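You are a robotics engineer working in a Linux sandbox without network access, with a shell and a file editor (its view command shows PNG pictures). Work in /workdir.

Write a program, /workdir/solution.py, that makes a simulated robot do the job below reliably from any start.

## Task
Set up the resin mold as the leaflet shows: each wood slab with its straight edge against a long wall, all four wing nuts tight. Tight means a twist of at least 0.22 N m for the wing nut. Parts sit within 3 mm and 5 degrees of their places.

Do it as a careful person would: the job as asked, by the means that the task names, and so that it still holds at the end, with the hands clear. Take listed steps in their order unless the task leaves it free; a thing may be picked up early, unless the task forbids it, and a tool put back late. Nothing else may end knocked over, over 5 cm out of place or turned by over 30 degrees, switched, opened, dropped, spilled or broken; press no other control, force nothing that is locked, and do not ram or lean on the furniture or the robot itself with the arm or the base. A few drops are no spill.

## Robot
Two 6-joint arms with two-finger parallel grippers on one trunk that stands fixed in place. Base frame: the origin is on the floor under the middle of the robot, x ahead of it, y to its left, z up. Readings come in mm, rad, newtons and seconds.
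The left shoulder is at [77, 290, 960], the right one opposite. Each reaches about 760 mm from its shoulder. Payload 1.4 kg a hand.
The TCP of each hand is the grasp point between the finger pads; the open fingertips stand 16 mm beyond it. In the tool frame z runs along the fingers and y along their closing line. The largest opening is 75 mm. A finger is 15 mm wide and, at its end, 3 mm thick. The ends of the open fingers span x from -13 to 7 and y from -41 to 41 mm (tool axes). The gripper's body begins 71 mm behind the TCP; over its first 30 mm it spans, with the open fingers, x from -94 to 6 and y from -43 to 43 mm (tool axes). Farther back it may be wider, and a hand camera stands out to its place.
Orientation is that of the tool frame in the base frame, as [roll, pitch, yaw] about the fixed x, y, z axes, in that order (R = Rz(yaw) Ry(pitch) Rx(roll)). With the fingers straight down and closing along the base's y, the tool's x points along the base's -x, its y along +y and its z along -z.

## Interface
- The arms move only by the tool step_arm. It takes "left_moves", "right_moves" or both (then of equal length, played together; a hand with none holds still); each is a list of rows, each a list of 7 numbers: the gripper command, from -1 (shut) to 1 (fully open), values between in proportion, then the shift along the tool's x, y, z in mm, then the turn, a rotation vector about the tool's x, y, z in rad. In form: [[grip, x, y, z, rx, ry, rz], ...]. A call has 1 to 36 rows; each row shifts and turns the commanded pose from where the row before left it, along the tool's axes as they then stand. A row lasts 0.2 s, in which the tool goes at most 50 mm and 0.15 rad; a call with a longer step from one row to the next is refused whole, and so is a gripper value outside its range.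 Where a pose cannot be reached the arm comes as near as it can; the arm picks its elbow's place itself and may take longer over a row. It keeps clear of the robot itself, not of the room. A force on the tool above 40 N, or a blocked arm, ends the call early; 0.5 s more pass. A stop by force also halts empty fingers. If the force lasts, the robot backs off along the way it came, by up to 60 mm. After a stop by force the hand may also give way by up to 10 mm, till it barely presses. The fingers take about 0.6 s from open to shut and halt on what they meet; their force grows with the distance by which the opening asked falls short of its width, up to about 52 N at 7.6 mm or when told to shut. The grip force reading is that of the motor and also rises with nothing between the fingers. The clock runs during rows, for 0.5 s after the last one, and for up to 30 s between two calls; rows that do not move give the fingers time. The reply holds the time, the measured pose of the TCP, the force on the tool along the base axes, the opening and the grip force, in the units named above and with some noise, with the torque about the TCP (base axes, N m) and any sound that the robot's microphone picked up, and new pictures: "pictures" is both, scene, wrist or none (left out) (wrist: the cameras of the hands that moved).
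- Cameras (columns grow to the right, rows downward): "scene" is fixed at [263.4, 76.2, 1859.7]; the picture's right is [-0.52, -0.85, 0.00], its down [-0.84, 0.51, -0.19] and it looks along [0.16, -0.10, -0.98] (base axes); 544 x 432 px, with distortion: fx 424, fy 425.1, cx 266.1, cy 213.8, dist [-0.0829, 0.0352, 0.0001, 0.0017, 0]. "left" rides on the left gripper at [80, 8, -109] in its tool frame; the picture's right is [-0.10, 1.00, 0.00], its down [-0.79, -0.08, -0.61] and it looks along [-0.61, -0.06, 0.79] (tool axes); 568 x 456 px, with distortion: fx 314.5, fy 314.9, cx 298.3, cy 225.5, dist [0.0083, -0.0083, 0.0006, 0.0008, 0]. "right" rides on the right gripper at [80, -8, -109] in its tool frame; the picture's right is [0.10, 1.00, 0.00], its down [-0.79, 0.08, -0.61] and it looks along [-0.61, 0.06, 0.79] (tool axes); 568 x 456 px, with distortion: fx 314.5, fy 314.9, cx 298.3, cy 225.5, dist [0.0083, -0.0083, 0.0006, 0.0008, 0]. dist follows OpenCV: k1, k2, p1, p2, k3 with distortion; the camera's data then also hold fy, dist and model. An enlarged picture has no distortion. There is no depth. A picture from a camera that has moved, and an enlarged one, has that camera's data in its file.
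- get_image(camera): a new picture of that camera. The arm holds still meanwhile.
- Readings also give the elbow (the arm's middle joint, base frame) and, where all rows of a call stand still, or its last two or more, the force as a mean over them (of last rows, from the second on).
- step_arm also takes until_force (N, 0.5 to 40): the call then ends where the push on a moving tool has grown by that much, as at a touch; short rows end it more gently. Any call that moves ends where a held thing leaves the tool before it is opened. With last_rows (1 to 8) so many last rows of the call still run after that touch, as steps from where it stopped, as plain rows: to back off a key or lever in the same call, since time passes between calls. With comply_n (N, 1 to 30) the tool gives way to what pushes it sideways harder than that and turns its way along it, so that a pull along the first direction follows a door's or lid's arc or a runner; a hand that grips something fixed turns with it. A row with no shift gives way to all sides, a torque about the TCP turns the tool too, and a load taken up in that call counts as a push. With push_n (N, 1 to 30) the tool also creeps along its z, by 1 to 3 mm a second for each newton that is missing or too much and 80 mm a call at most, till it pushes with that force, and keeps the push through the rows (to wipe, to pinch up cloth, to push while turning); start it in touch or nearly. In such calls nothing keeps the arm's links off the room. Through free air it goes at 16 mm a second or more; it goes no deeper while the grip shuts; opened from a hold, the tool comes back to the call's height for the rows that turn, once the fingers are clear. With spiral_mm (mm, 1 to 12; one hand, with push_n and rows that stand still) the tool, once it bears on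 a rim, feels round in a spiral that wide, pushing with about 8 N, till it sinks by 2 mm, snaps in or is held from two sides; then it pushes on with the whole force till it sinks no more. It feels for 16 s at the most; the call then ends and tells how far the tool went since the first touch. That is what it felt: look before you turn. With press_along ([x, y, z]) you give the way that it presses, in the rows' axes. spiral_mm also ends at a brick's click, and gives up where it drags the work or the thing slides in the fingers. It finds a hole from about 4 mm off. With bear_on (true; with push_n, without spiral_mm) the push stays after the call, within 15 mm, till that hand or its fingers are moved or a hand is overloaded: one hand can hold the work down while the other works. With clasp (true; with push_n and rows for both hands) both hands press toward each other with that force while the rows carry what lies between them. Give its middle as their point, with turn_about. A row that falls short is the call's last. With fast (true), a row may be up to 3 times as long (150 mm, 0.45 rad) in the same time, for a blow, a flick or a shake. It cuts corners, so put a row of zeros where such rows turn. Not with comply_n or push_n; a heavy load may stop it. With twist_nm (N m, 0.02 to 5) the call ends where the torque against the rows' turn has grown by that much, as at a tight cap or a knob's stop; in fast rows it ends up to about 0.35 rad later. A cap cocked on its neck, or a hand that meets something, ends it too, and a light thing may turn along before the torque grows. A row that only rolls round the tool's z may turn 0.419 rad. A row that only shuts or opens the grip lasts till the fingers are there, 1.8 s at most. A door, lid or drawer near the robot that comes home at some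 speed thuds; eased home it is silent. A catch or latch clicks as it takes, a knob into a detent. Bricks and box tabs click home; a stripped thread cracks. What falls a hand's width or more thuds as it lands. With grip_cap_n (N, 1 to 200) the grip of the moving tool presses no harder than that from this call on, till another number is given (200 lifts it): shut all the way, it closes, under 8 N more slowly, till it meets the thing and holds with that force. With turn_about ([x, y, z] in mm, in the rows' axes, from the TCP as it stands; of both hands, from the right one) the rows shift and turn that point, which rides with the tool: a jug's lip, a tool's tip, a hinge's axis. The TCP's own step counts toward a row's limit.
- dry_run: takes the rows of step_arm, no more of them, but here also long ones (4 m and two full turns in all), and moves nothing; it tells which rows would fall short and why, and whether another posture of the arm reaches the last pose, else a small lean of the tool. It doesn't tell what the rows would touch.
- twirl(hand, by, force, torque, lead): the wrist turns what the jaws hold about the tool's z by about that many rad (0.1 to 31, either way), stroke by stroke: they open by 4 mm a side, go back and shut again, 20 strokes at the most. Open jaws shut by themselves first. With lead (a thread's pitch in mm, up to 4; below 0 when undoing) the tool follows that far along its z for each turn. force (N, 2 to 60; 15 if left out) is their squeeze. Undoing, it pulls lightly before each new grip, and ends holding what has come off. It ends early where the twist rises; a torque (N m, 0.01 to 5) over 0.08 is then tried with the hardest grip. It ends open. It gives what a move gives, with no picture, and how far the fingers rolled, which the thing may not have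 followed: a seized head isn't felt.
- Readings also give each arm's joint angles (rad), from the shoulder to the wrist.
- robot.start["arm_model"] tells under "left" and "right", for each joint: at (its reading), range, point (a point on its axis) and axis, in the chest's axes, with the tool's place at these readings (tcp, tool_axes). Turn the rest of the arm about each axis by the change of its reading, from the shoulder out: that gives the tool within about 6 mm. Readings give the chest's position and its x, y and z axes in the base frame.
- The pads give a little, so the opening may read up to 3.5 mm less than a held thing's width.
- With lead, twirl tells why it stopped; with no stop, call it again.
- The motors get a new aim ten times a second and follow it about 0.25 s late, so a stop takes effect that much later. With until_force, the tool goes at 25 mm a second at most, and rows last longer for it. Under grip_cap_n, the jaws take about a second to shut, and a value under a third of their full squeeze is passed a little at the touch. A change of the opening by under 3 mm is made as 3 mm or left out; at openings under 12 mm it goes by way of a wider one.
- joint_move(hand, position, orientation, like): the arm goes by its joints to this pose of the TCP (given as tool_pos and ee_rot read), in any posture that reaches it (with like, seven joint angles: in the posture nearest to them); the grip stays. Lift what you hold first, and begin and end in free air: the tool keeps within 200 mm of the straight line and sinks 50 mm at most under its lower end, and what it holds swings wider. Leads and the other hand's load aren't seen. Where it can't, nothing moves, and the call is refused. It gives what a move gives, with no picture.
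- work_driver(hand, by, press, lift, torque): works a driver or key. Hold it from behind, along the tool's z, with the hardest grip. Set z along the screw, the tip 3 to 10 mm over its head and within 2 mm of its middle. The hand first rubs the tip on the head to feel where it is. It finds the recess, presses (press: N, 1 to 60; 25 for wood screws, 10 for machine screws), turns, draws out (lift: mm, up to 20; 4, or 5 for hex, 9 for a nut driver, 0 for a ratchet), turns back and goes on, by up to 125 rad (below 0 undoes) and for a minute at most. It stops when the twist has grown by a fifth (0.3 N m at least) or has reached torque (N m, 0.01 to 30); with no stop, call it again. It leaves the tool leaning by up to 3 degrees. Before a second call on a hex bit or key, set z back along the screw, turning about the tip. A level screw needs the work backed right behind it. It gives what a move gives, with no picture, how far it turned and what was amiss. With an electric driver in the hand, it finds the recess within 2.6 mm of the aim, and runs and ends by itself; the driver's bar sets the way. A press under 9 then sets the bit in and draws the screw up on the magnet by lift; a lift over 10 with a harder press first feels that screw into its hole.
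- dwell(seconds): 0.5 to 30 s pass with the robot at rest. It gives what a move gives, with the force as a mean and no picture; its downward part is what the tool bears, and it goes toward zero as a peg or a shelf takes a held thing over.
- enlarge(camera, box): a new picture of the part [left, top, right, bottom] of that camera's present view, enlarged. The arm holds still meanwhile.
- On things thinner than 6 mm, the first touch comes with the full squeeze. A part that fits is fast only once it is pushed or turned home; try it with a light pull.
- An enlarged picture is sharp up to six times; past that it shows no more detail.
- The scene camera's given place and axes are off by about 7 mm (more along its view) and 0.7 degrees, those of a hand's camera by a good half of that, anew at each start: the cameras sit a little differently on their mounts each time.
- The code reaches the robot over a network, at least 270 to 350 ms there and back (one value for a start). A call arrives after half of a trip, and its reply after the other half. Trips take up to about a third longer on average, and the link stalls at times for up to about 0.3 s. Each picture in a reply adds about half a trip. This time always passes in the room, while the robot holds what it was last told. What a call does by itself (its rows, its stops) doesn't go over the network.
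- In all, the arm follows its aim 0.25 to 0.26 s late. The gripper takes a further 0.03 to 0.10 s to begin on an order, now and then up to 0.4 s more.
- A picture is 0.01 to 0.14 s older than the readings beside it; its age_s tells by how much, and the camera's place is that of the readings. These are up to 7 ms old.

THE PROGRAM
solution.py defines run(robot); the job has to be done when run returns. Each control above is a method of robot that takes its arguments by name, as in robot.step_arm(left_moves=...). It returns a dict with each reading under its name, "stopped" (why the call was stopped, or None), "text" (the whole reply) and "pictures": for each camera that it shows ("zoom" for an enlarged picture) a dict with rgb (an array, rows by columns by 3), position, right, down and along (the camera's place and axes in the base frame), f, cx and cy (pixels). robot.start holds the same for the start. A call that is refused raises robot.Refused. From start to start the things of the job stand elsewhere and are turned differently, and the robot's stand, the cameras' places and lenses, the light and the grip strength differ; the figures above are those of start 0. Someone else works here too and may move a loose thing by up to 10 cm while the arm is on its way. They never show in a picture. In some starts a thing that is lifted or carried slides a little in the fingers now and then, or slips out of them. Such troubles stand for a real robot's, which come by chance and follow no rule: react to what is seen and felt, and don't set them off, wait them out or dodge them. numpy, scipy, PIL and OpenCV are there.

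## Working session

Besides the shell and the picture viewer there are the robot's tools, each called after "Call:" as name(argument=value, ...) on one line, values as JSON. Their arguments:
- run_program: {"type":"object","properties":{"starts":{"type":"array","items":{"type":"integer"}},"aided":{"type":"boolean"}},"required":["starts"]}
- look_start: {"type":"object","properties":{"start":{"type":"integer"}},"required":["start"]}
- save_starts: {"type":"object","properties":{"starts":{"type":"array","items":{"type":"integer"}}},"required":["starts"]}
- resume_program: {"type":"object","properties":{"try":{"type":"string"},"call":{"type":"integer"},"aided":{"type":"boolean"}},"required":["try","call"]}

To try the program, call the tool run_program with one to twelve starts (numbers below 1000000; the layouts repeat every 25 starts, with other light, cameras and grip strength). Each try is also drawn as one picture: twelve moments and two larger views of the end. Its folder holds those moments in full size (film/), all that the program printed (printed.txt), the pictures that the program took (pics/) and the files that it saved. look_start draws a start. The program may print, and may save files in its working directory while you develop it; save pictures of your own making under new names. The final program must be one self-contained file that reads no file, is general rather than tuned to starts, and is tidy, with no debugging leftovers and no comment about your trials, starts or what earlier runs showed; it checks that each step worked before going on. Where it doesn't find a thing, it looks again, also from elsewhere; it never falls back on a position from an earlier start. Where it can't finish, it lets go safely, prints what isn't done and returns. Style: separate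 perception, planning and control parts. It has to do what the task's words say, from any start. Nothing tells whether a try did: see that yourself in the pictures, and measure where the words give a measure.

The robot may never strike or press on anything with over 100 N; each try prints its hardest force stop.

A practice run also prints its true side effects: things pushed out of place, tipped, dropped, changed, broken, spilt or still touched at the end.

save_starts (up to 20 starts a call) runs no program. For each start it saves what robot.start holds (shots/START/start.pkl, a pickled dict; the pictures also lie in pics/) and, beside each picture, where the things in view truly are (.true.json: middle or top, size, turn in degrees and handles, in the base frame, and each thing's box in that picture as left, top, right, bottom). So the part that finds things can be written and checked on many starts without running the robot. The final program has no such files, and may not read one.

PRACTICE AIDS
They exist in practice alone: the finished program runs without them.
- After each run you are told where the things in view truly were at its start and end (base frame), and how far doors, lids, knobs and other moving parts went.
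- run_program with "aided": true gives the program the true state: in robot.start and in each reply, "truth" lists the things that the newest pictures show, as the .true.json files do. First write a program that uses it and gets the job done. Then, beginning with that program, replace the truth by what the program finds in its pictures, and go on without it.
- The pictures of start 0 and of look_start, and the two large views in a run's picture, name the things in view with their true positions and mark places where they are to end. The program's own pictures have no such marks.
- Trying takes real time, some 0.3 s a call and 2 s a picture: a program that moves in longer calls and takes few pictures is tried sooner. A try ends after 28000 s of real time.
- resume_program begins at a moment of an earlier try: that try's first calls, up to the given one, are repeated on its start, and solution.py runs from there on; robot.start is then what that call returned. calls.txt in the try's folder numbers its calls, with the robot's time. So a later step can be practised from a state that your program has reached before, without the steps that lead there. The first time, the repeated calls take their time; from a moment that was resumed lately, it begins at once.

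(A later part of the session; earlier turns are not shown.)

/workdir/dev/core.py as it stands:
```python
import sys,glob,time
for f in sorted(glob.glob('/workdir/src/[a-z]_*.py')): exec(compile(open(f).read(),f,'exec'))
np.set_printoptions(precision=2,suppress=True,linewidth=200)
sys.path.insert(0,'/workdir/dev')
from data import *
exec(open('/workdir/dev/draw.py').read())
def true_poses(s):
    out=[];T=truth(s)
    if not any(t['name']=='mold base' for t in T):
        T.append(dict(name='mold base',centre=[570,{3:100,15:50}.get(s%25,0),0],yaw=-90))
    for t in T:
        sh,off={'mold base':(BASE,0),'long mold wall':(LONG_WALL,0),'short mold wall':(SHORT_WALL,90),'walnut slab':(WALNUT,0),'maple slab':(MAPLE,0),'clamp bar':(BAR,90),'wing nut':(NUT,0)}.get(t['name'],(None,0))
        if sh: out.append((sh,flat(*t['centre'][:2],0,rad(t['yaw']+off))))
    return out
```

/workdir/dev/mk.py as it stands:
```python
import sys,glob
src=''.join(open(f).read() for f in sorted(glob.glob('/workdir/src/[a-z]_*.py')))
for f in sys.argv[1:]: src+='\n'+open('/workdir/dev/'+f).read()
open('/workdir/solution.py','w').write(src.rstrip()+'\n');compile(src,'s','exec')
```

View /workdir/runs/031_start41/ov/428.jpg

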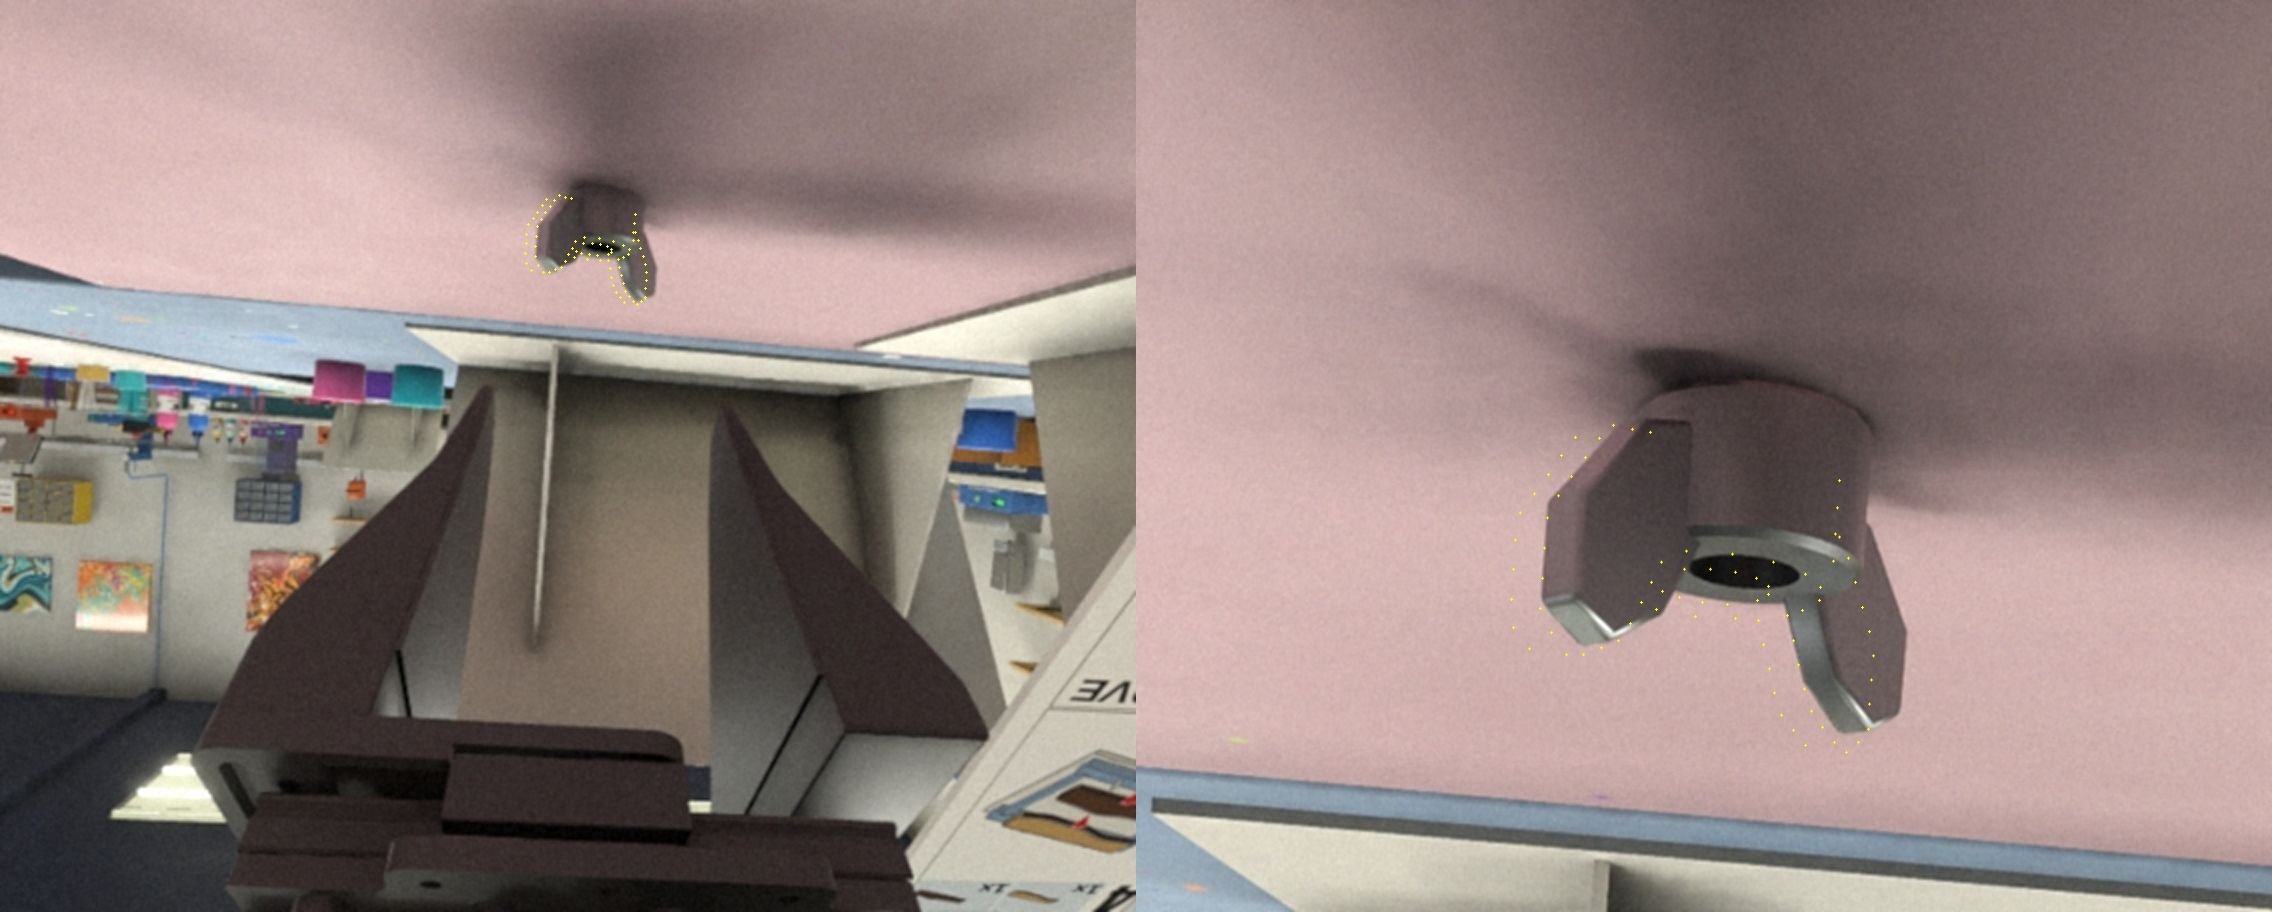

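```bash
cd /workdir && cat src/d_vision.py
```

```text
# ======================================================================================
# Perception: pictures, and fitting the models to their edges
# ======================================================================================
def picture_pose(picture):
    axes = np.array([picture["right"], picture["down"], picture["along"]], float).T
    return pose(Rotation.from_matrix(axes).as_matrix(), picture["position"])


class View:
    """One picture with its lens's data."""

    def __init__(self, picture):
        self.rgb = np.ascontiguousarray(picture["rgb"], np.float32)
        self.size = np.array(self.rgb.shape[1::-1])
        self.focal = np.array([picture["f"], picture.get("fy", picture["f"])], float)
        self.centre = np.array([picture["cx"], picture["cy"]], float) - 0.5
        self.dist = np.asarray(picture.get("dist", np.zeros(5)), float)

    def project(self, points):
        """Pixels of points that are given in the camera's axes."""
        xy = np.clip(points[..., :2] / np.maximum(points[..., 2:], 1.0), -1.6, 1.6)
        x, y = xy[..., 0], xy[..., 1]
        k1, k2, p1, p2, k3 = self.dist
        r2 = x * x + y * y
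        radial = 1 + r2 * (k1 + r2 * (k2 + r2 * k3))
        bent = np.stack([x * radial + 2 * p1 * x * y + p2 * (r2 + 2 * x * x),
                         y * radial + p1 * (r2 + 2 * y * y) + 2 * p2 * x * y], axis=-1)
        return bent * self.focal + self.centre

    def shows(self, pixels, border=3):
        return ((pixels > border) & (pixels < self.size - 1 - border)).all(axis=-1)

    def sample(self, pixels):
        grid = pixels.reshape(len(pixels), -1, 2).astype(np.float32)
        out = cv2.remap(self.rgb, grid[..., 0], grid[..., 1], cv2.INTER_CUBIC, borderMode=cv2.BORDER_REPLICATE)
        return out.reshape(pixels.shape[:-1] + (3,)).clip(0, 255)


def tint(rgb):
    """Redness, blueness and brightness on logarithmic scales."""
    log = np.log(rgb + 12.0)
    return np.stack([log[..., 0] - log[..., 1], log[..., 2] - log[..., 1], log[..., 1]], axis=-1)


def hidden(eye, points, blockers):
    """Which points lie behind one of the blockers: (pose, solids, margin)."""
    out = np.zeros(len(points), bool)
    for frame, solids, margin in blockers:
        back = inv(frame)
        local_eye, local = apply(back, eye), apply(back, points)
        for solid in solids:
            out |= solid.hides(local_eye, local, margin)
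    return out


def face_tint(view, lens, body, blockers):
    """The usual tint of what shows of a body's top face, or None."""
    frame, shape = body.pose, body.shape
    if shape.face is None:
        return np.zeros(3)
    world = apply(frame, shape.face)
    pixels = view.project(apply(inv(lens), world))
    shown = view.shows(pixels)
    shown[shown] = ~hidden(lens[:3, 3], world[shown], blockers + [(frame, shape.extras, 0.7)])
    return np.median(tint(view.sample(pixels[shown])), axis=0) if shown.sum() >= 3 else None


def find_edges(view, lens, body, blockers, reach):
    """Looks across each visible edge of a body, up to reach pixels to either side.

    Returns the edge points, their normals in the picture, for each the positions along
    the normal and the merits of the best few edges found there, and the points' weights.
    """
    frame = body.pose
    to_camera = inv(lens) @ frame
    points, tangents, normals, kinds = body.shape.edges(inv(to_camera)[:3, 3])
    local = apply(to_camera, points)
    pixels = view.project(local)
    keep = view.shows(pixels) & (local[:, 2] > 30)
    if keep.sum() >= 6:
        keep[keep] = ~hidden(lens[:3, 3], apply(frame, points[keep]), blockers)
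    face = face_tint(view, lens, body, blockers) if keep.sum() >= 6 else None
    if face is None:
        return None
    points, tangents, normals, kinds, pixels = (a[keep] for a in (points, tangents, normals, kinds, pixels))
    along = view.project(apply(to_camera, points + 0.5 * tangents)) - pixels
    outward = view.project(apply(to_camera, points + 0.5 * normals)) - pixels
    weight = np.minimum(norm(along, axis=1), 1.5)
    along /= np.maximum(norm(along, axis=1, keepdims=True), 1e-9)
    across = along[:, ::-1] * [1, -1]
    across *= np.where((across * outward).sum(axis=1) < 0, -1, 1)[:, None]

    offsets = np.arange(-reach - 4, reach + 4.1, 0.5)
    line = pixels[:, None] + offsets[:, None] * across[:, None]
    profile = sum(view.sample(line + k * along[:, None]) for k in (-1, 0, 1)) / 3
    strength = 2 * norm(ndimage.gaussian_filter1d(profile, 1.5, axis=1, order=1), axis=2)
    tints = tint(ndimage.uniform_filter1d(profile, 3, axis=1))
    inside, outside = np.roll(tints, 5, axis=1), np.roll(tints, -5, axis=1)
    scale = np.where(kinds[:, None, None] == HUE_EDGE, [0.25, 0.25, 1.2],
                     [0.09, 0.09, 0.55 if body.shape.colour == "metal" else 0.3])
    like_inside, like_outside = (1 / (1 + (((t - face) / scale) ** 2).sum(axis=2)) for t in (inside, outside))
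    darker_inside = np.clip((outside - inside)[..., 2] / 0.3, 0, 1)
    bounding = like_inside * (1.15 - like_outside)
    fitting = np.choose(kinds[:, None], [bounding, bounding, darker_inside, 0.4])
    merit = fitting * strength ** 2 / (strength ** 2 + 49)
    before, after = np.roll(strength, 1, axis=1), np.roll(strength, -1, axis=1)
    merit *= (strength > before) & (strength >= after) & (strength > 3) & (np.abs(offsets) <= reach)
    exact = offsets + 0.25 * (before - after) / np.minimum(before - 2 * strength + after, -1e-6)
    best = np.argsort(-merit, axis=1)[:, :3]
    found = np.take_along_axis(exact, best, axis=1) + (pixels * across).sum(axis=1, keepdims=True)
    return points, across, found, np.take_along_axis(merit, best, axis=1), weight


def fit(belief, views, camera, bodies, screens=list, reaches=(10, 5, 2.5), start=None):
    """Updates the belief till the bodies' edges and those in the views agree.

    All views are from the camera as it stands. screens() lists what else hides things.
    start is a change of the belief's state to begin from.
    """
    size = len(belief.covariance)
    moved = np.zeros(size) if start is None else start.copy()
    belief.step(moved)
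    coarsest = min(view.focal[0] for view in views)
    for reach in reaches:
        matches, lens = [], camera.pose
        blockers = [(body.pose, body.shape.solids, 1.0) for body in bodies]
        for (index, body), view in itertools.product(enumerate(bodies), views):
            others = [] if body.shape.face is None else screens() + blockers[:index] + blockers[index + 1:]
            zoom = view.focal[0] / coarsest
            edges = find_edges(view, lens, body, others, np.ceil(reach * zoom))
            if edges is not None:
                matches.append((body, view, zoom, edges))
        for width in np.geomspace(0.6, 0.2, 4) * reach:
            information, gradient = np.zeros((size, size)), np.zeros(size)
            tally = {body: np.zeros(2) for body in bodies}
            lens, camera_twists = camera.pose, belief.twists(camera)
            for body, view, zoom, (points, across, found, merit, weight) in matches:
                world = apply(body.pose, points)
                local = apply(inv(lens), world)
                errors = (view.project(local) * across).sum(axis=1, keepdims=True) - found
                trust = merit / (1 + (errors / (width * zoom)) ** 2) ** 2
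                pick = trust.argmax(axis=1)[:, None]
                error, trust, merit = (np.take_along_axis(a, pick, axis=1)[:, 0] for a in (errors, trust, merit))
                agrees = (np.abs(error) < body.shape.slack + 0.5 * zoom) & (merit > 0.04)
                tally[body] += [weight.sum(), weight @ agrees]
                pull = across * view.focal / local[:, 2:]
                pull = np.c_[pull, -(pull * local[:, :2]).sum(axis=1) / local[:, 2]] @ lens[:3, :3].T
                slopes = np.c_[pull, np.cross(world, pull)]
                weights = weight * trust / (zoom * (0.9 + 0.3 * width) ** 2)
                twists = belief.twists(body) - camera_twists
                information += twists.T @ (slopes.T @ (slopes * weights[:, None])) @ twists
                gradient += twists.T @ (slopes.T @ (weights * error))
            system = np.eye(size) + belief.covariance @ information
            change = np.linalg.solve(system, belief.covariance @ (information @ moved - gradient)) - moved
            belief.step(change)
            moved += change
    covariance = np.linalg.solve(system, belief.covariance)
    belief.covariance = (covariance + covariance.T) / 2
    for body, (seen, agreeing) in tally.items():
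        body.seen, body.support = seen, agreeing / max(seen, 1)
    return matches


# ======================================================================================
# Perception: colours, and searching for things by them
# ======================================================================================
# Tints relative to the table's: usual value and tolerance.
COLOURS = {"table": ((0, 0, -0.1), (0.06, 0.06, 0.6)),
           "blue": ((-0.54, 0.37, -0.2), (0.2, 0.13, 0.3)),
           "white": ((-0.16, -0.05, 0.35), (0.08, 0.07, 0.25)),
           "metal": ((-0.15, -0.04, 0.1), (0.06, 0.06, 0.55)),
           "paper": ((-0.15, -0.08, 0.0), (0.07, 0.08, 0.4)),
           "maple": ((0.0, -0.36, 0.17), (0.1, 0.12, 0.35)),
           "walnut": ((0.1, -0.2, -0.6), (0.08, 0.08, 0.35))}


def table_tint(view):
    """The tint of the pink table top: the commonest colour that is neither grey nor wood."""
    tints = tint(cv2.blur(view.rgb, (5, 5))[::4, ::4]).reshape(-1, 3)
    pink = tints[(tints[:, 0] > 0.07) & (tints[:, 1] > -0.08) & (tints.sum(axis=1) > 4.3)
                 & (tints[:, 0] + tints[:, 1] > 0.12) & (tints[:, 0] > tints[:, 1])]
    if len(pink) < 100:
        return None
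    middle = np.median(pink, axis=0)
    near = pink[norm((pink - middle)[:, :2], axis=1) < 0.06]
    return np.r_[np.median(near[:, :2], axis=0), np.percentile(near[:, 2], 65)] if len(near) else middle


def likeness(tints, colour, table):
    """How well each tint is the colour's, from 0 to 1."""
    usual, tolerance = COLOURS[colour]
    off = (((tints - table - usual) / tolerance) ** 2).sum(axis=-1)
    return (1 / (1 + (off / 2) ** 2)).astype(np.float32)


def clear_pixels(view, lens, blockers):
    """1 where none of the blockers covers the picture, else 0."""
    mask = np.ones(view.rgb.shape[:2], np.float32)
    for frame, solids, _ in blockers:
        for solid in solids:
            corners = apply(inv(lens) @ frame, solid.corners)
            corners[:, 2] = np.maximum(corners[:, 2], 10)
            pixels = corners[:, :2] / corners[:, 2:] * view.focal + view.centre
            cv2.fillConvexPoly(mask, cv2.convexHull(pixels.round().astype(np.int32)), 0)
    return cv2.erode(mask, np.ones((5, 5), np.uint8))


def sweep(belief, view, camera, bodies, table, blockers=()):
    """The change of the belief that moves the bodies, as one, to where their colours agree best."""
    lens, pivot = camera.pose, bodies[0].pose[:3, 3]
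    clear, tints = clear_pixels(view, lens, blockers), tint(cv2.GaussianBlur(view.rgb, (0, 0), 0.8))
    maps = {body.shape.colour: (likeness(tints, body.shape.colour, table) - 0.4) * clear for body in bodies}
    probes = []
    for body in bodies:
        shape = body.shape
        every = max(1, len(shape.rim) // 70)
        rim, outward = shape.rim[::every], shape.outward[::every]
        depth = min(6.0, shape.width / 4)
        points = np.vstack([rim - depth * outward, rim + depth * outward])
        probes.append((shape.colour, apply(body.pose, points) - pivot, np.repeat([every, -0.7 * every], len(rim))))
    relative = belief.relative(bodies[0], camera)
    covariance = relative @ belief.covariance @ relative.T + np.diag(spread(0.05, 0.01) ** 2)
    root, random = np.linalg.cholesky(covariance), np.random.default_rng(0)
    samples = 1.3 * random.normal(size=(2000, 6))
    for blur in (6, 4, 3, 2, 1.5, 1):
        twists = samples @ root.T
        turns, scores = Rotation.from_rotvec(twists[:, 3:]).as_matrix(), np.zeros(len(twists))
        for colour, points, weights in probes:
            moved = points @ turns.transpose(0, 2, 1) + pivot + twists[:, None, :3]
            pixels = view.project(apply(inv(lens), moved)).astype(np.float32)
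            soft = cv2.GaussianBlur(maps[colour], (0, 0), blur)
            scores += cv2.remap(soft, pixels[..., 0], pixels[..., 1], cv2.INTER_LINEAR) @ weights
        scores -= 0.004 * np.abs(scores).max() * (samples ** 2).sum(axis=1)
        best = samples[np.argsort(-scores)[:25]]
        mix = random.integers(len(best), size=(3, 800))
        samples = np.vstack([best, best[mix[0] // 2] + 0.5 * (best[mix[1]] - best[mix[2]])])
    return belief.covariance @ relative.T @ np.linalg.solve(covariance, root @ best[0])


class TopView:
    """What some views from one place show of a level plane, seen from straight above."""

    def __init__(self, views, lens, blockers, z, bounds, step):
        self.step, self.origin = step, np.asarray(bounds[0], float)
        xs, ys = (np.arange(low, high, step) for low, high in zip(*bounds))
        local = apply(inv(lens), np.dstack([*np.meshgrid(xs, ys), np.full((len(ys), len(xs)), z)])).astype(np.float32)
        rgb, self.known = np.zeros(local.shape, np.float32), np.zeros(local.shape[:2], bool)
        for view in sorted(views, key=lambda view: view.focal[0]):
            pixels = view.project(local).astype(np.float32)
            clear = cv2.remap(clear_pixels(view, lens, blockers), pixels, None, cv2.INTER_NEAREST) > 0
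            shown = clear & view.shows(pixels, 0) & (local[..., 2] > 30)
            rgb[shown] = cv2.remap(cv2.GaussianBlur(view.rgb, (0, 0), 0.7), pixels, None, cv2.INTER_LINEAR)[shown]
            self.known |= shown
        self.tints, self.allowed = tint(rgb), 1

    def likeness(self, colour, table):
        return likeness(self.tints, colour, table) * self.known

    def cells(self, points):
        return ((np.asarray(points)[..., :2] - self.origin) / self.step).round().astype(np.int32)

    def keep_within(self, outline):
        """Lets only places be proposed that are well inside the outline."""
        mask = cv2.fillConvexPoly(np.zeros(self.known.shape, np.uint8), self.cells(outline), 1)
        self.allowed = cv2.erode(mask, np.ones((round(16 / self.step),) * 2, np.uint8))

    def places(self, scores, yaws, least, size, count):
        """The places (x, y, yaw) with the best scores, none within a rectangle of this size round another."""
        scores, out = scores * self.allowed, []
        while len(out) < count and scores.max() > least:
            row, column = np.unravel_index(scores.argmax(), scores.shape)
            out.append((*(self.origin + self.step * np.array([column, row])), yaws[row, column]))
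            taken = apply(flat(*out[-1][:2], 0, out[-1][2]), at_height(rectangle(*size), 0))
            cv2.fillConvexPoly(scores, self.cells(taken), -1)
        return out


def table_outline(top, table):
    """The corners of the table's top, from its colour."""
    mask = cv2.morphologyEx((top.likeness("table", table) > 0.5).astype(np.uint8), cv2.MORPH_OPEN, np.ones((5, 5)))
    count, labels, stats, _ = cv2.connectedComponentsWithStats(mask)
    large = 1 + np.flatnonzero(stats[1:, cv2.CC_STAT_AREA] > 0.1 * stats[1:, cv2.CC_STAT_AREA].max())
    cells = cv2.findNonZero(np.isin(labels, large).astype(np.uint8))
    return top.origin + top.step * cv2.convexHull(cells)[:, 0]


def propose_long(top, shape, table, count, perched):
    """Places (x, y, yaw) where a face of the shape's colour and size stands out; unless perched, from the table."""
    colour, around = top.likeness(shape.colour, table), top.likeness("table", table)
    if shape.kind is NUT:
        colour *= 1 - top.likeness("white", table)
    reach = int(np.hypot(shape.length, shape.width) / 2 / top.step) + 8
    best, best_yaw = np.zeros_like(colour), np.zeros_like(colour)
    for yaw in rad(np.arange(0, 180, 15 if shape.kind is NUT else 3)):
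        masks = []
        for grown in (-3, 3, 17):
            corners = rectangle(shape.length + grown, np.ptp(shape.outline[:, 1]) + grown) @ rot_z(yaw)[:2, :2].T
            masks.append(cv2.fillConvexPoly(np.zeros((2 * reach + 1,) * 2, np.float32),
                                            (16 * (corners / top.step + reach)).astype(np.int32), 1, shift=4))
        face, ring = masks[0] / masks[0].sum(), (masks[2] - masks[1]) / (masks[2] - masks[1]).sum()
        score = cv2.filter2D(colour, -1, face - 0.8 * ring, borderType=cv2.BORDER_CONSTANT)
        if not perched:
            score *= 0.3 + 0.7 * cv2.filter2D(around, -1, ring)
        best_yaw[score > best] = yaw
        best = np.maximum(best, score)
    return top.places(best, best_yaw, 0.05 if shape.kind is NUT else 0.1, (1.5 * shape.length, 2 * shape.width), count)


def propose_nuts(top, shape, table, count, perched):
    """Places (x, y, 0) where a dark spot lies in a light, grey ring."""
    radius = top.step * np.hypot(*np.mgrid[-30:31, -30:31])

    def mean(image, inner, outer):
        kernel = ((radius >= inner) & (radius <= outer)).astype(np.float32)
        return cv2.filter2D(image.astype(np.float32), -1, kernel / kernel.sum())

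    light = top.tints[..., 2]
    contrast = np.clip(mean(light, 5, 8) - mean(light, 0, 2.5), 0, 1)
    grey = mean(top.likeness(shape.colour, table), 5, 8)
    score = contrast * grey * (mean(top.known, 0, 9) > 0.9)
    if not perched:
        score *= mean(top.likeness("table", table), 14, 28)
    return top.places(score, 0 * score, 0.02, (26, 26), count)


def match_silhouette(view, lens, table, solids, frames):
    """Which of the frames, shifted on the table, makes the solids best fill a patch that is not table; and how well."""
    middle = frames[0][:3, 3]
    centre, *steps = view.project(apply(inv(lens), middle + np.eye(3, k=-1)))
    if not view.shows(centre):
        return frames[0], 0.0
    steps = np.transpose(steps - centre)
    half = int(32 * norm(steps, 2))
    patch = 1 - likeness(tint(cv2.getRectSubPix(view.rgb, (2 * half + 1,) * 2, tuple(centre))), "table", table)
    options = []
    for frame in frames:
        mask = np.zeros_like(patch)
        for solid in solids:
            pixels = view.project(apply(inv(lens) @ frame, solid.corners)) - centre + half
            cv2.fillConvexPoly(mask, cv2.convexHull((16 * pixels).astype(np.int32)), 1, shift=4)
        rim = cv2.dilate(mask, np.ones((max(1, half // 12) * 2 + 1,) * 2)) - mask
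        scores = cv2.filter2D(patch, -1, mask / mask.sum() - rim / rim.sum())[half // 2:-half // 2, half // 2:-half // 2]
        shift = np.linalg.solve(steps, np.add(cv2.minMaxLoc(scores)[3], half // 2 - half))
        options.append((-scores.max(), (shifted(frame, [*shift, 0]), float(scores.max()))))
    return cheapest(options)


def edge_score(view, lens, body, blockers, slack=1.0):
    """How much edge lies within slack pixels of where the body's edges should be, and how much could."""
    edges = find_edges(view, lens, body, blockers, np.ceil(slack + 0.5))
    if edges is None:
        return np.zeros(2)
    points, across, found, merit, weight = edges
    errors = (view.project(apply(inv(lens) @ body.pose, points)) * across).sum(axis=1, keepdims=True) - found
    return np.array([weight @ (merit / (1 + (errors / slack) ** 4)).max(axis=1), weight.sum()])
```

```bash
cd /workdir && cat dev/cp.py dev/dbg.py dev/res.sh dev/sum.sh; grep -n "STEP 13" -A40 runs/031_start41/printed.txt | cut -c1-170
```

```text
# offline: load a checkpoint
exec(open('/workdir/dev/core.py').read())
import os;os.chdir('/tmp')
exec(open('/workdir/dev/dbg.py').read())
os.chdir('/workdir')
def load(run,cp): return Unpick(open('/workdir/runs/%s/cp_%s.pkl'%(run,cp),'rb')).load()[1]
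def calls(run):
    f=open('/workdir/runs/%s/calls.pkl'%run,'rb');out=[]
    while True:
        try: out.append(pickle.load(f))
        except EOFError: return out
def decode(d): return {**d,'pictures':{c:{**p,'rgb':cv2.imdecode(p['rgb'],1)} for c,p in d.get('pictures',{}).items()}}
class Tape:
    Refused=KeyError
    def __init__(s,run,n,first=0): s.c=calls(run);s.i=n-first;s.start=decode(s.c[s.i][2])
    def __getattr__(s,name):
        def f(**k):
            s.i+=1;n,kk,d=s.c[s.i];assert n==name,(n,name);return decode(d)
        return f
def replay(run,cp,first=0):
    global LOGF
    os.chdir('/tmp');p='/workdir/runs/%s/cp_%s.pkl'%(run,cp);n=Unpick(open(p,'rb')).load()[0]
    return restore(Tape(run,n,first),p)
def marks(W,sight,v,k=4,bodies=None):
    im=cv2.resize(v.rgb.astype(np.uint8),None,fx=k,fy=k,interpolation=cv2.INTER_CUBIC);lens=sight.camera.pose
    zoom=v.focal[0]/sight.views[0].focal[0]
    for b in bodies or W.known():
        e=find_edges(v,lens,b,W.blockers(sight,b),np.ceil(2.5*zoom))
        if e is None: continue
        P,ac,fo,me,w=e;px=v.project(apply(inv(lens)@b.pose,P));er=(px*ac).sum(1,keepdims=True)-fo
        ok=((abs(er)<.6+.5*zoom)&(me>.04)).any(1)
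        for p,o in zip(px,ok): cv2.circle(im,(int(round(p[0]*k+(k-1)/2)),int(round(p[1]*k+(k-1)/2))),2,(0,255,0) if o else (255,0,0),-1)
    return im
import pickle,time,traceback,io,os
np.set_printoptions(precision=1,suppress=True,linewidth=200)
LOGF=open('log.txt','w');REC=None
def log(*a):
    print('%3d'%(REC.n if REC else 0),*['%.1f'%x if isinstance(x,float) else x for x in a],file=LOGF,flush=True)
class Recorder:
    """keeps all replies so that the program can be replayed offline"""
    def __init__(s,robot,n=0):
        global REC
        REC=s;s.r=robot;s.start=robot.start;s.Refused=robot.Refused;s.f=open('calls.pkl','wb');s.n=n;s.keep('start',{},robot.start)
    def keep(s,name,k,reply):
        d=dict(reply);d['pictures']={c:{**p,'rgb':cv2.imencode('.png',p['rgb'])[1]} for c,p in reply.get('pictures',{}).items()}
        pickle.dump((name,k,d),s.f);s.f.flush()
    def __getattr__(s,name):
        def f(**k):
            r=getattr(s.r,name)(**k);s.n+=1;s.keep(name,k,r)
            t=r.get('text','')
            for line in t.split('\n'):
                if any(w in line.lower() for w in ('sound','thud','click','short','slip','stopp')): log('   text:',line[:200])
            return r
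        return f
def deg6(t): return np.asarray(t)*[1,1,1,57.3,57.3,57.3]
def log_look(H,arm,sight):
    W=H.world
    log('   look',arm.name[0],'%.0f %.2f'%W.agreement(),' '.join('%s %.0f %.2f'%(b.shape.name[:3],b.seen,b.support) for b in W.bodies if b.seen and b.support<.7))
    os.makedirs('ov',exist_ok=True);ims=[]
    for v in sight.views:
        im=cv2.resize(v.rgb.astype(np.uint8),None,fx=2,fy=2,interpolation=cv2.INTER_CUBIC)
        for b in W.known():
            T=inv(arm.camera.pose)@b.pose;P=apply(T,b.shape.edges(inv(T)[:3,3])[0]);P=P[P[:,2]>20]
            for p in v.project(P)[::2]: cv2.circle(im,(int(round(p[0]*2+.5)),int(round(p[1]*2+.5))),1,(255,0,0) if b is arm.load else (255,255,0),-1)
        ims.append(cv2.resize(im,(1136,912)))
    cv2.imwrite('ov/%03d.jpg'%REC.n,np.hstack(ims)[:,:,::-1],[1,80])
class Pick(pickle.Pickler):
    def persistent_id(s,o):
        if isinstance(o,Recorder): return 'REC'
        if isinstance(o,type) and globals().get(o.__name__) is o: return o.__name__
        if isinstance(o,Shape):
            k=[k for k,v in globals().items() if v is o.kind][0]
            return k if o is o.kind else 'LYING[%s][%d]'%(k,LYING[o.kind].index(o))
class Unpick(pickle.Unpickler):
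    def persistent_load(s,k): return eval(k,globals())
def checkpoint(H,name):
    Pick(open('cp_%s.pkl'%name,'wb')).dump((REC.n,H));log('checkpoint',name)
def restore(robot,path):
    R=Recorder(robot);n,H=Unpick(open(path,'rb')).load();R.n=n;H.rig.reply={**robot.start};return H
class TapeThenLive:
    """recorded replies up to a call, then the live robot"""
    def __init__(s,robot,run,first,last):
        s.r=robot;s.Refused=robot.Refused;s.i=first;s.last=last;s.c={};f=open('/workdir/runs/%s/calls.pkl'%run,'rb')
        for i in range(last+1):
            x=pickle.load(f)
            if i>=first: s.c[i]=x
        s.start=s.decode(s.c[first][2])
    def decode(s,d): return {**d,'pictures':{c:{**p,'rgb':cv2.imdecode(p['rgb'],1)} for c,p in d.get('pictures',{}).items()}}
    def __getattr__(s,name):
        def f(**k):
            s.i+=1
            if s.i>s.last: return getattr(s.r,name)(**k)
            assert s.c[s.i][0]==name;return s.decode(s.c[s.i][2])
        return f
def restore_to(robot,run,cp,call):
    p='/workdir/runs/%s/cp_%s.pkl'%(run,cp);n=Unpick(open(p,'rb')).load()[0]
    return restore(TapeThenLive(robot,run,n,call),p)
#!/bin/bash
# res.sh RUN CHECKPOINT: builds a solution that goes on from a checkpoint
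cd /workdir; cat > dev/_res.py <<EOF
def run(robot):
    try: restore(robot,'/workdir/runs/$1/cp_$2.pkl').work()
    except SystemExit: pass
EOF
python dev/mk.py dbg.py _res.py; grep "checkpoint $2" runs/$1/log.txt
#!/bin/bash
# sum.sh RUN...: the unusual lines of the logs
for r in "$@"; do echo "== $r"; grep -E "MISHAP|MISSING|text:|raked|survey|Trace|ALERT" /workdir/runs/$r/log.txt | grep -v -E "torque grew|text: stopped" | cut -c1-130
awk '/ work /{w++} / home /{h++} / line /{l++} / plan /{p++} / stroke /{s++} END{print "work",w,"home",h,"line",l,"plans",p,"strokes",s}' /workdir/runs/$r/log.txt; done
```

```bash
cd /workdir && grep -n "STEP 13" -A60 runs/031_start41/log.txt | cut -c1-170; cat src/c_belief.py; sed -n 1,230p src/g_control.py
```

```text
585:425 STEP 13 a wing nut
586-425 plan wing nut right False 11.4 [ 745.6 -321.5] [420. -65.]
587-428    look r 389 0.43 win 389 0.43
588-431    look r 389 0.41 win 389 0.41
589-431       try wing nut True [ 736.9 -320.9    0.     0.     0.    46.4] [ 736.3 -320.3    0.     0.     0.    46.1] 237 0.37 1.00
590-431       try wing nut True [ 736.9 -317.9    0.     0.     0.    46.4] [ 736.2 -318.     0.     0.     0.    47.1] 237 0.37 1.00
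591-431       try wing nut True [ 733.9 -317.9    0.     0.     0.    46.4] [ 735.1 -318.     0.     0.     0.    46.3] 237 0.38 1.00
592-431       try wing nut True [ 733.9 -320.9    0.     0.     0.    46.4] [ 735.3 -320.5    0.     0.     0.    46. ] 237 0.46 1.00
593-431       try wing nut True [ 735. -319.    0.    0.    0.    0.] [ 735.6 -319.2   -0.     0.     0.    58.3] 250 0.37 1.00
594-431       try wing nut True [ 749. -328.    0.    0.    0.    0.] [ 749.  -327.8    0.    -0.    -0.    24.3] 212 0.22 1.00
595-431       try wing nut True [ 771. -305.    0.    0.    0.    0.] [ 774.5 -304.9    0.     0.     0.   166.7] 209 0.28 1.00
596-431       try wing nut True [ 749. -309.    0.    0.    0.    0.] [ 746.3 -309.4   -0.    -0.     0.     2.7] 212 0.29 1.00
597-431       try wing nut True [ 888. -328.    0.    0.    0.    0.] [ 887.6 -327.7   -0.     0.    -0.    16.5] 140 0.52 1.00
598-431 MISHAP the wing nut is not where it was
599-440       try wing nut True [ 746. -321.    0.    0.    0.    0.] [ 745.7 -321.5   -0.    -0.     0.    44. ] 59 0.88 1.00
600-440       try wing nut True [780. 367.   0.   0.   0.   0.] [780.6 366.5   0.    0.    0.   86.9] 69 0.33 1.00
601-440       try wing nut True [ 390. -228.    0.    0.    0.    0.] [ 391.  -229.2   -0.     0.     0.   129.1] 58 0.33 1.00
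602-440       try wing nut True [840. 448.   0.   0.   0.   0.] [847.1 448.1   0.    0.    0.   83.6] 68 0.38 1.00
603-440       try wing nut True [ 576. -109.    0.    0.    0.    0.] [ 577.6 -108.1    0.     0.    -0.   126.2] 56 0.29 1.00
604-440    found wing nut True 0.88 [ 745.7 -321.5   -0.    -0.     0.    44. ] False
605-440 survey lost []
606-440 plan wing nut right False 11.4 [ 745.7 -321.5] [420. -65.]
607-442    look r 388 0.46 win 388 0.46
608-445    look r 390 0.43 win 390 0.43
609-445       try wing nut True [ 736.6 -321.2    0.     0.     0.    46.2] [ 735.1 -320.6    0.     0.     0.    45.8] 237 0.42 1.00
610-445       try wing nut True [ 736.6 -318.2    0.     0.     0.    46.2] [ 735.3 -318.2    0.     0.     0.    46.7] 237 0.38 1.00
611-445       try wing nut True [ 733.6 -318.2    0.     0.     0.    46.2] [ 734.6 -318.2    0.     0.     0.    46.1] 237 0.33 1.00
612-445       try wing nut True [ 733.6 -321.2    0.     0.     0.    46.2] [ 734.2 -320.7    0.     0.     0.    45.5] 237 0.42 1.00
613-445       try wing nut True [ 734. -319.    0.    0.    0.    0.] [ 734.2 -319.2   -0.    -0.     0.    52.3] 247 0.39 1.00
614-445       try wing nut True [ 766. -306.    0.    0.    0.    0.] [ 767.5 -305.7    0.     0.    -0.     5.8] 213 0.23 1.00
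615-445       try wing nut True [ 748. -309.    0.    0.    0.    0.] [ 749.  -309.2   -0.     0.     0.    13. ] 209 0.30 1.00
616-445       try wing nut True [ 748. -328.    0.    0.    0.    0.] [ 748.  -328.1    0.    -0.    -0.    23.8] 212 0.25 1.00
617-445       try wing nut True [ 888. -328.    0.    0.    0.    0.] [ 889.2 -328.4    0.    -0.     0.    36.1] 134 0.51 1.00
618-445 MISHAP the wing nut is not where it was
619-454       try wing nut True [ 746. -321.    0.    0.    0.    0.] [ 745.7 -321.5   -0.    -0.     0.    44.8] 59 0.90 1.00
620-454       try wing nut True [780. 367.   0.   0.   0.   0.] [780.6 366.4  -0.    0.    0.   93.1] 67 0.33 1.00
621-454       try wing nut True [ 390. -228.    0.    0.    0.    0.] [ 393.5 -226.4   -0.    -0.     0.    15.4] 52 0.26 1.00
622-454       try wing nut True [840. 448.   0.   0.   0.   0.] [847.1 448.1   0.    0.    0.   82.5] 68 0.41 1.00
623-454       try wing nut True [ 385. -243.    0.    0.    0.    0.] [ 381.  -243.     0.     0.    -0.    14.4] 59 0.18 1.00
624-454    found wing nut True 0.90 [ 745.7 -321.5   -0.    -0.     0.    44.8] False
625-454 survey lost []
626-454 plan wing nut right False 11.4 [ 745.7 -321.6] [420. -65.]
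627-456    look r 394 0.38 win 394 0.38
628-459    look r 392 0.41 win 392 0.41
629-459       try wing nut True [ 736.7 -318.3    0.    -0.     0.    46.8] [ 735.4 -318.5    0.     0.     0.    46.7] 238 0.31 1.00
630-459       try wing nut True [ 736.7 -321.3    0.    -0.     0.    46.8] [ 735.5 -321.     0.    -0.     0.    46.4] 238 0.42 1.00
631-459       try wing nut True [ 733.7 -318.3    0.    -0.     0.    46.8] [ 734.8 -318.2    0.     0.     0.    47.3] 238 0.35 1.00
632-459       try wing nut True [ 733.7 -321.3    0.    -0.     0.    46.8] [ 734.  -321.     0.     0.     0.    46.6] 238 0.46 1.00
633-459       try wing nut True [ 734. -320.    0.    0.    0.    0.] [ 734.  -319.8   -0.    -0.     0.    42.3] 232 0.43 1.00
634-459       try wing nut True [ 760. -310.    0.    0.    0.    0.] [ 759.7 -309.9    0.    -0.     0.     0.4] 211 0.27 1.00
635-459       try wing nut True [ 891. -329.    0.    0.    0.    0.] [ 882.2 -329.9   -0.    -0.    -0.   109.9] 87 0.57 1.00
636-459 MISHAP the wing nut is not where it was
637-468       try wing nut True [ 746. -321.    0.    0.    0.    0.] [ 745.8 -321.6    0.    -0.     0.    44. ] 59 0.85 1.00
638-468       try wing nut True [780. 367.   0.   0.   0.   0.] [781.  366.7   0.    0.    0.   96. ] 67 0.29 1.00
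639-468       try wing nut True [ 390. -228.    0.    0.    0.    0.] [ 392.  -228.6   -0.    -0.     0.    20.3] 49 0.44 1.00
640-468       try wing nut True [840. 448.   0.   0.   0.   0.] [847.2 448.    0.    0.    0.   89.7] 70 0.34 1.00
641-468       try wing nut True [ 385. -243.    0.    0.    0.    0.] [ 380.8 -242.4    0.     0.    -0.    12. ] 61 0.23 1.00
642-468    found wing nut True 0.85 [ 745.8 -321.6    0.    -0.     0.    44. ] False
643-468 survey lost []
644-468 plan wing nut right False 11.4 [ 745.7 -321.6] [420. -65.]
645-470    look r 384 0.41 win 384 0.41
# ======================================================================================
# Perception: what is believed about the poses, and how surely
# ======================================================================================
class Node:
    """A pose relative to a parent's. Its state moves by twists in the parent's axes."""

    def __init__(self, parent, local):
        self.parent, self.state, self.slot = parent, local, None

    @property
    def pose(self):
        return self.state if self.parent is None else self.parent.pose @ self.state

    def step(self, change):
        self.state = nudged(self.state, change)

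    def twists(self):
        """How the node moves, as a twist about the origin, for each entry of its state."""
        axes = np.eye(3) if self.parent is None else self.parent.pose[:3, :3]
        return np.block([[axes, skew(self.pose[:3, 3]) @ axes], [np.zeros((3, 3)), axes]])


class Body(Node):
    """A part, with how much of it the last fit saw and how much of that agreed.

    One that may have fallen can lie on its side, or on other parts.
    """

    def __init__(self, shape, parent, local):
        super().__init__(parent, local)
        self.shape, self.seen, self.support, self.fallen = shape, 0.0, 0.0, False

    @property
    def upright_pose(self):
        """The pose of the part's usual shape; of those that look alike, the one that is most nearly upright."""
        frames = [self.pose @ flat(0, 0, 0, turn) @ self.shape.upright for turn in np.arange(0, 6, self.shape.period)]
        return max(frames, key=lambda frame: round(frame[2, 2], 3))


class Hand(Node):
    """Where a tool truly is, given the readings: the arm's foot, joints and links are all a little off."""
    FOOT, ZERO, FLEX, PLAY = (slice(6 * i, 6 * i + 6) for i in range(4))
    USUAL = np.r_[0, 0, 0, 0, -0.014, 0, np.zeros(6), 0, 0.0012, 0.002, 0.012, 0.005, 0, np.zeros(6)]
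    PLAY_SPREAD = np.array([2.2, 1.0, 1.2, 1.6, 1.6, 1.5]) / 1000
    SPREAD = np.r_[2, 2, 2, 0.003, 0.006, 0.001, 0.012, 0.015, 0.012, 0.035, 0.035, 0.045,
                   0, 0.001, 0.002, 0.01, 0.015, 0, PLAY_SPREAD]

    def __init__(self, foot):
        super().__init__(None, self.USUAL)
        self.foot, self.joints, self.torques = foot, np.zeros(6), np.zeros(6)

    def read(self, joints):
        self.joints, self.torques = joints, weight_torques(joints)

    def errors(self, torques):
        return self.state[self.ZERO] + self.state[self.FLEX] * torques + self.state[self.PLAY]

    @property
    def true_foot(self):
        return nudged(self.foot, self.state[self.FOOT])

    @property
    def pose(self):
        return self.true_foot @ arm_chain(self.joints + self.errors(self.torques))[2]

    def joints_for(self, tool):
        """The joint readings at which the tool is truly at this pose, and the arm's stretch."""
        joints, stretch = arm_joints(inv(self.true_foot) @ tool)
        return joints - self.errors(weight_torques(joints)), stretch

    def pose_at(self, joints):
        return self.true_foot @ arm_chain(joints + self.errors(weight_torques(joints)))[2]

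    def step(self, change):
        self.state = self.state + change

    def twists(self):
        foot = self.true_foot
        points, axes, _ = arm_chain(self.joints + self.errors(self.torques))
        axes = axes @ foot[:3, :3].T
        joints = np.c_[np.cross(apply(foot, points), axes), axes].T
        return np.hstack([Node(None, foot).twists(), joints, joints * self.torques, joints])


class Belief:
    """The joint uncertainty of all nodes: a Kalman filter whose mean the nodes hold."""

    def __init__(self):
        self.nodes, self.covariance = [], np.zeros((0, 0))

    def add(self, node, sigma):
        size = len(self.covariance)
        node.slot = slice(size, size + len(sigma))
        self.covariance = np.pad(self.covariance, (0, len(sigma)))
        self.nodes.append(node)
        self.loosen(node, sigma)
        return node

    def loosen(self, node, sigma):
        self.covariance[node.slot, node.slot] += np.diag(np.square(sigma))

    def forget(self, node, sigma, part=slice(None)):
        """Makes a node's state, or a part of it, this uncertain and unrelated to the rest."""
        entries = np.arange(len(self.covariance))[node.slot][part]
        self.covariance[entries], self.covariance[:, entries] = 0, 0
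        self.covariance[entries, entries] = np.square(sigma)

    def twists(self, node):
        out = np.zeros((6, len(self.covariance)))
        while node is not None:
            if node.slot is not None:
                out[:, node.slot] = node.twists()
            node = node.parent
        return out

    def relative(self, node, other):
        """How the node moves against the other, as a twist about its own origin, for each entry."""
        twists = self.twists(node) - self.twists(other)
        twists[:3] -= skew(node.pose[:3, 3]) @ twists[3:]
        return twists

    def step(self, change):
        for node in self.nodes:
            node.step(change[node.slot])

    def save(self):
        return [node.state for node in self.nodes], self.covariance.copy()

    def restore(self, saved):
        states, covariance = saved
        self.nodes, self.covariance = self.nodes[:len(states)], covariance.copy()
        for node, state in zip(self.nodes, states):
            node.state = state


# ======================================================================================
# Control: the arms
# ======================================================================================
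STIFFNESS = np.array([80.0, 80.0, 80.0, 12.0, 10.0, 10.0])  # N m per rad
STICTION = np.array([3.5, 12.0, 7.0, 6.0, 4.5, 5.0]) / 1000  # how far a joint's aim leads it


class Mishap(Exception):
    """A step did not work out."""


class Arm:
    """One arm with its gripper and camera. Poses are true ones, as the belief has them."""

    def __init__(self, rig, name):
        self.rig, self.name, start, belief = rig, name, rig.reply, rig.world.belief
        foot = pose(position=np.add(start["chest position"], (60, 300 * SIDE[name], 0)))
        self.hand = belief.add(Hand(foot), Hand.SPREAD)
        mount = inv(self.read_pose()) @ picture_pose(start["pictures"][name])
        self.camera = belief.add(Node(self.hand, mount), spread(3.5, 0.3))
        self.note_readings()
        self.aim, self.order = self.joints, self.opening
        self.sag, self.stuck = np.zeros(6), np.zeros(6)
        self.fingers_seen, self.load, self.parked = False, None, False

    def reading(self, what):
        return self.rig.reply[f"{self.name}_{what}"]

    def read_pose(self):
        return pose(Rotation.from_euler("xyz", self.reading("ee_rot")).as_matrix(), self.reading("tool_pos"))

    def note_readings(self):
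        self.joints = arm_joints(inv(self.hand.foot) @ self.read_pose())[0]
        self.opening = self.reading("grip_width")
        self.hand.read(self.joints)

    @property
    def pose(self):
        return self.hand.pose

    def rows(self, aims, pace, turn_pace, ease):
        """Rows of step_arm that lead through the aims of the joints; eased ones keep the soft arm from swinging."""
        def steps(path):
            frames = [arm_chain(joints)[2] for joints in path]
            return [difference(inv(a) @ b, np.eye(4)) for a, b in zip(frames, frames[1:])]

        path = [self.aim]
        for aim in aims:
            for count in itertools.count(1 + int(np.abs(aim - path[-1])[1:4].max() * 300 / pace)):
                stage = np.linspace(path[-1], aim, count + 1)
                if all(norm(step[:3]) <= pace and norm(step[3:]) <= turn_pace for step in steps(stage)):
                    break
            path.extend(stage[1:])
        if ease:
            marks = np.arange(len(path))
            progress = np.convolve(np.pad(marks, 2, "edge"), np.ones(3) / 3, "valid")
            path = np.array([np.interp(progress, marks, column) for column in np.transpose(path)]).T
        grip = float(np.clip(2 * self.order / FULL_OPENING - 1, -1, 1))
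        return [[grip, *map(float, step)] for step in steps(path)]

    def drive(self, aims, pace=35.0, turn_pace=0.13, look=False, opening=None, ease=False, **options):
        """Leads the joints' aim through the given values, once the fingers are at the opening if one is given."""
        rows, self.parked = [], False
        if opening is not None:
            self.order = opening
            rows = self.rows([self.aim], pace, turn_pace, False)
        if aims:
            rows += self.rows(aims, pace, turn_pace, ease)
        for first in range(0, len(rows), 36):
            pictures = "wrist" if look and first + 36 >= len(rows) else "none"
            reply = self.rig.call("step_arm", **{self.name + "_moves": rows[first:first + 36]}, pictures=pictures, **options)
            if reply["stopped"]:
                self.aim, self.stuck = self.joints, np.zeros(6)
                if "twist_nm" in options and "torque" in reply["stopped"]:
                    return
                raise Mishap(f"the {self.name} arm was stopped: {reply['stopped']}")
        self.aim = aims[-1] if aims else self.aim

    def lead(self, start, end):
        """By how much the aim must lead for the joints to go from start to end against friction."""
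        return np.clip(self.stuck + 3 * (end - start), -STICTION, STICTION)

    def travel(self, path, learn=0.7, **options):
        """Moves freely through the joint readings of the path."""
        aims, start = [], self.joints
        for joints in path:
            self.stuck = self.lead(start, joints)
            aims.append(joints + self.sag + self.stuck)
            start = joints
        self.drive(aims, ease=True, **options)
        self.sag = self.sag + learn * (path[-1] - self.joints)

    def press(self, poses, force=(0, 0, 0), **options):
        """Leads the tool through the poses, with the aim beyond them by what gives the force, in N."""
        aims, start = [], self.joints
        for tool, push in zip(poses, np.broadcast_to(force, (len(poses), 3))):
            joints = self.hand.joints_for(tool)[0]
            points, axes, frame = arm_chain(joints)
            self.stuck, start = self.lead(start, joints), joints
            aims.append(joints + self.sag + self.stuck + np.cross(axes, frame[:3, 3] - points) @ push / 1000 / STIFFNESS)
        self.drive(aims, **options)

    def relax(self, **options):
        """Brings the aim back to where the tool is, so that it stops pressing."""
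        self.stuck = np.zeros(6)
        self.drive([self.joints + self.sag], **options)

    def line(self, start, end, step=25.0):
        """Joint readings along the straight way between two poses."""
        way = difference(end, start)
        count = max(1, int(np.ceil(max(norm(way[:3]) / step, norm(way[3:]) / 0.12))))
        return [self.hand.joints_for(blend(start, end, (i + 1) / count))[0] for i in range(count)]

    def move(self, *targets, **options):
        """Moves freely along straight ways through the poses."""
        starts = (self.pose, *targets)
        self.travel([joints for a, b in zip(starts, targets) for joints in self.line(a, b)], **options)

    def miss(self, target):
        return difference(target, self.pose)

    def settle(self, target, across=0.8, along=1.5, tries=4, turn=0.012):
        """Corrects till the tool is within so many mm of the pose, sideways and in height."""
        for _ in range(tries):
            miss = self.miss(target)
            if norm(miss[:2]) < across and abs(miss[2]) < along and norm(miss[3:]) < turn:
                break
            self.move(target, learn=0.5)

    def set_opening(self, opening):
        self.drive([], opening=opening)

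    @property
    def twist(self):
        """The torque against a clockwise turn of the hanging tool, in N m."""
        return self.reading("ft_torque")[2]

    def carrying(self, frame):
        """The tool's pose that puts what it holds at the frame."""
        return frame @ inv(self.load.state)

    def points(self):
        """Points all over the hand and what it holds, in the tool's axes."""
        points = hand_points(round(max(self.order, self.opening)))
        if self.load is None:
            return points
        return np.vstack([points, apply(self.load.state, np.vstack([self.load.shape.sole, self.load.shape.sole * 0.4]))])

    def screens(self):
        """What of the hand hides things from its camera."""
        return [(self.pose, hand_solids(round(self.opening)), 1.5 if self.fingers_seen else 7.0)]

    def calibrate_camera(self, sight):
        """Finds where the camera sits, from the open fingertips in its picture."""
        belief = self.rig.world.belief
        before = belief.save()
        tips = [Body(FingerShape(side), self.hand, pose(position=(0, side * self.opening / 2, 0))) for side in (-1, 1)]
        fit(belief, sight.views, self.camera, tips, reaches=(20, 12, 6, 3, 2.5))
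        self.fingers_seen = min(tip.support for tip in tips) > 0.85
        if not self.fingers_seen:
            belief.restore(before)

    def body_screens(self):
        """What of the arm hides things from other cameras."""
        points = apply(self.hand.true_foot, arm_chain(self.joints)[0])
        joints = [points[0] - 150 * UP, *points[1:5], apply(self.pose, (-30, 0, -70)), self.camera.pose[:3, 3]]
        links = [Solid(np.vstack([a + box(*[(-42, 42)] * 3), b + box(*[(-42, 42)] * 3)])) for a, b in zip(joints, joints[1:])]
        return [(np.eye(4), links, 0.0), (self.pose, hand_solids(round(self.opening)), 5.0)]


class Rig:
    """The robot with its two arms and three cameras."""

    def __init__(self, robot, world):
        self.robot, self.world, self.reply = robot, world, robot.start
        self.arms = [Arm(self, name) for name in SIDE]
        self.scene_camera = world.belief.add(Node(None, picture_pose(robot.start["pictures"]["scene"])), spread(8, 0.6))

    def call(self, control, **arguments):
        try:
            reply = getattr(self.robot, control)(**arguments)
        except self.robot.Refused as refusal:
            raise Mishap(f"{control} was refused: {refusal}") from refusal
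        if "left_tool_pos" in reply:
            self.reply = reply
            for arm in self.arms:
                arm.note_readings()
        return reply

    def picture(self, camera):
        return View(self.call("get_image", camera=camera)["pictures"][camera])

    def enlarged(self, camera, view, centre, times):
        """An enlarged picture round a pixel of the camera's whole view."""
        size = view.size / times
        corner = np.clip(centre - size / 2, 0, view.size - size)
        box_ = [int(value) for value in (*corner, *(corner + size))]
        return View(self.robot.enlarge(camera=camera, box=box_)["pictures"]["zoom"])

    def scene_sight(self, area=None, grain=1.1):
        """The scene camera's picture, with enlarged ones of about grain mm a pixel that cover the points of the area."""
        view = self.picture("scene")
        screens = [screen for arm in self.arms for screen in arm.body_screens()]
        sight = Sight(self.scene_camera, [view], lambda: list(screens))
        if area is None:
            return sight
        local = apply(inv(self.scene_camera.pose), area)
        times = np.clip(np.median(local[:, 2]) / view.focal[0] / grain, 1.5, 6)
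        pixels = view.project(local)
        pixels, size = pixels[view.shows(pixels, 0)], view.size / times
        while len(pixels) > 0.02 * len(area):
            corner = pixels[pixels[:, 1].argmin()]
            band = pixels[pixels[:, 1] < corner[1] + size[1] - 6]
            centre = np.array([band[:, 0].min(), corner[1]]) - 3 + size / 2
            sight.views.append(self.enlarged("scene", view, centre, times))
            pixels = pixels[(np.abs(pixels - centre) > size / 2 - 2).any(axis=1)]
        return sight

    def hand_sight(self, arm, close_up=None, times=3.0):
        """The picture that came with the arm's last move, or a new one, and an enlarged one round a point."""
        picture = self.reply["pictures"].get(arm.name)
        views = [View(picture) if picture else self.picture(arm.name)]
        if close_up is not None:
            views.append(self.enlarged(arm.name, views[0], views[0].project(apply(inv(arm.camera.pose), close_up)), times))
        self.world.belief.forget(arm.hand, Hand.PLAY_SPREAD, Hand.PLAY)
        arm.hand.state = arm.hand.state * (np.arange(len(arm.hand.state)) < Hand.PLAY.start)
        return Sight(arm.camera, views, arm.screens)
```

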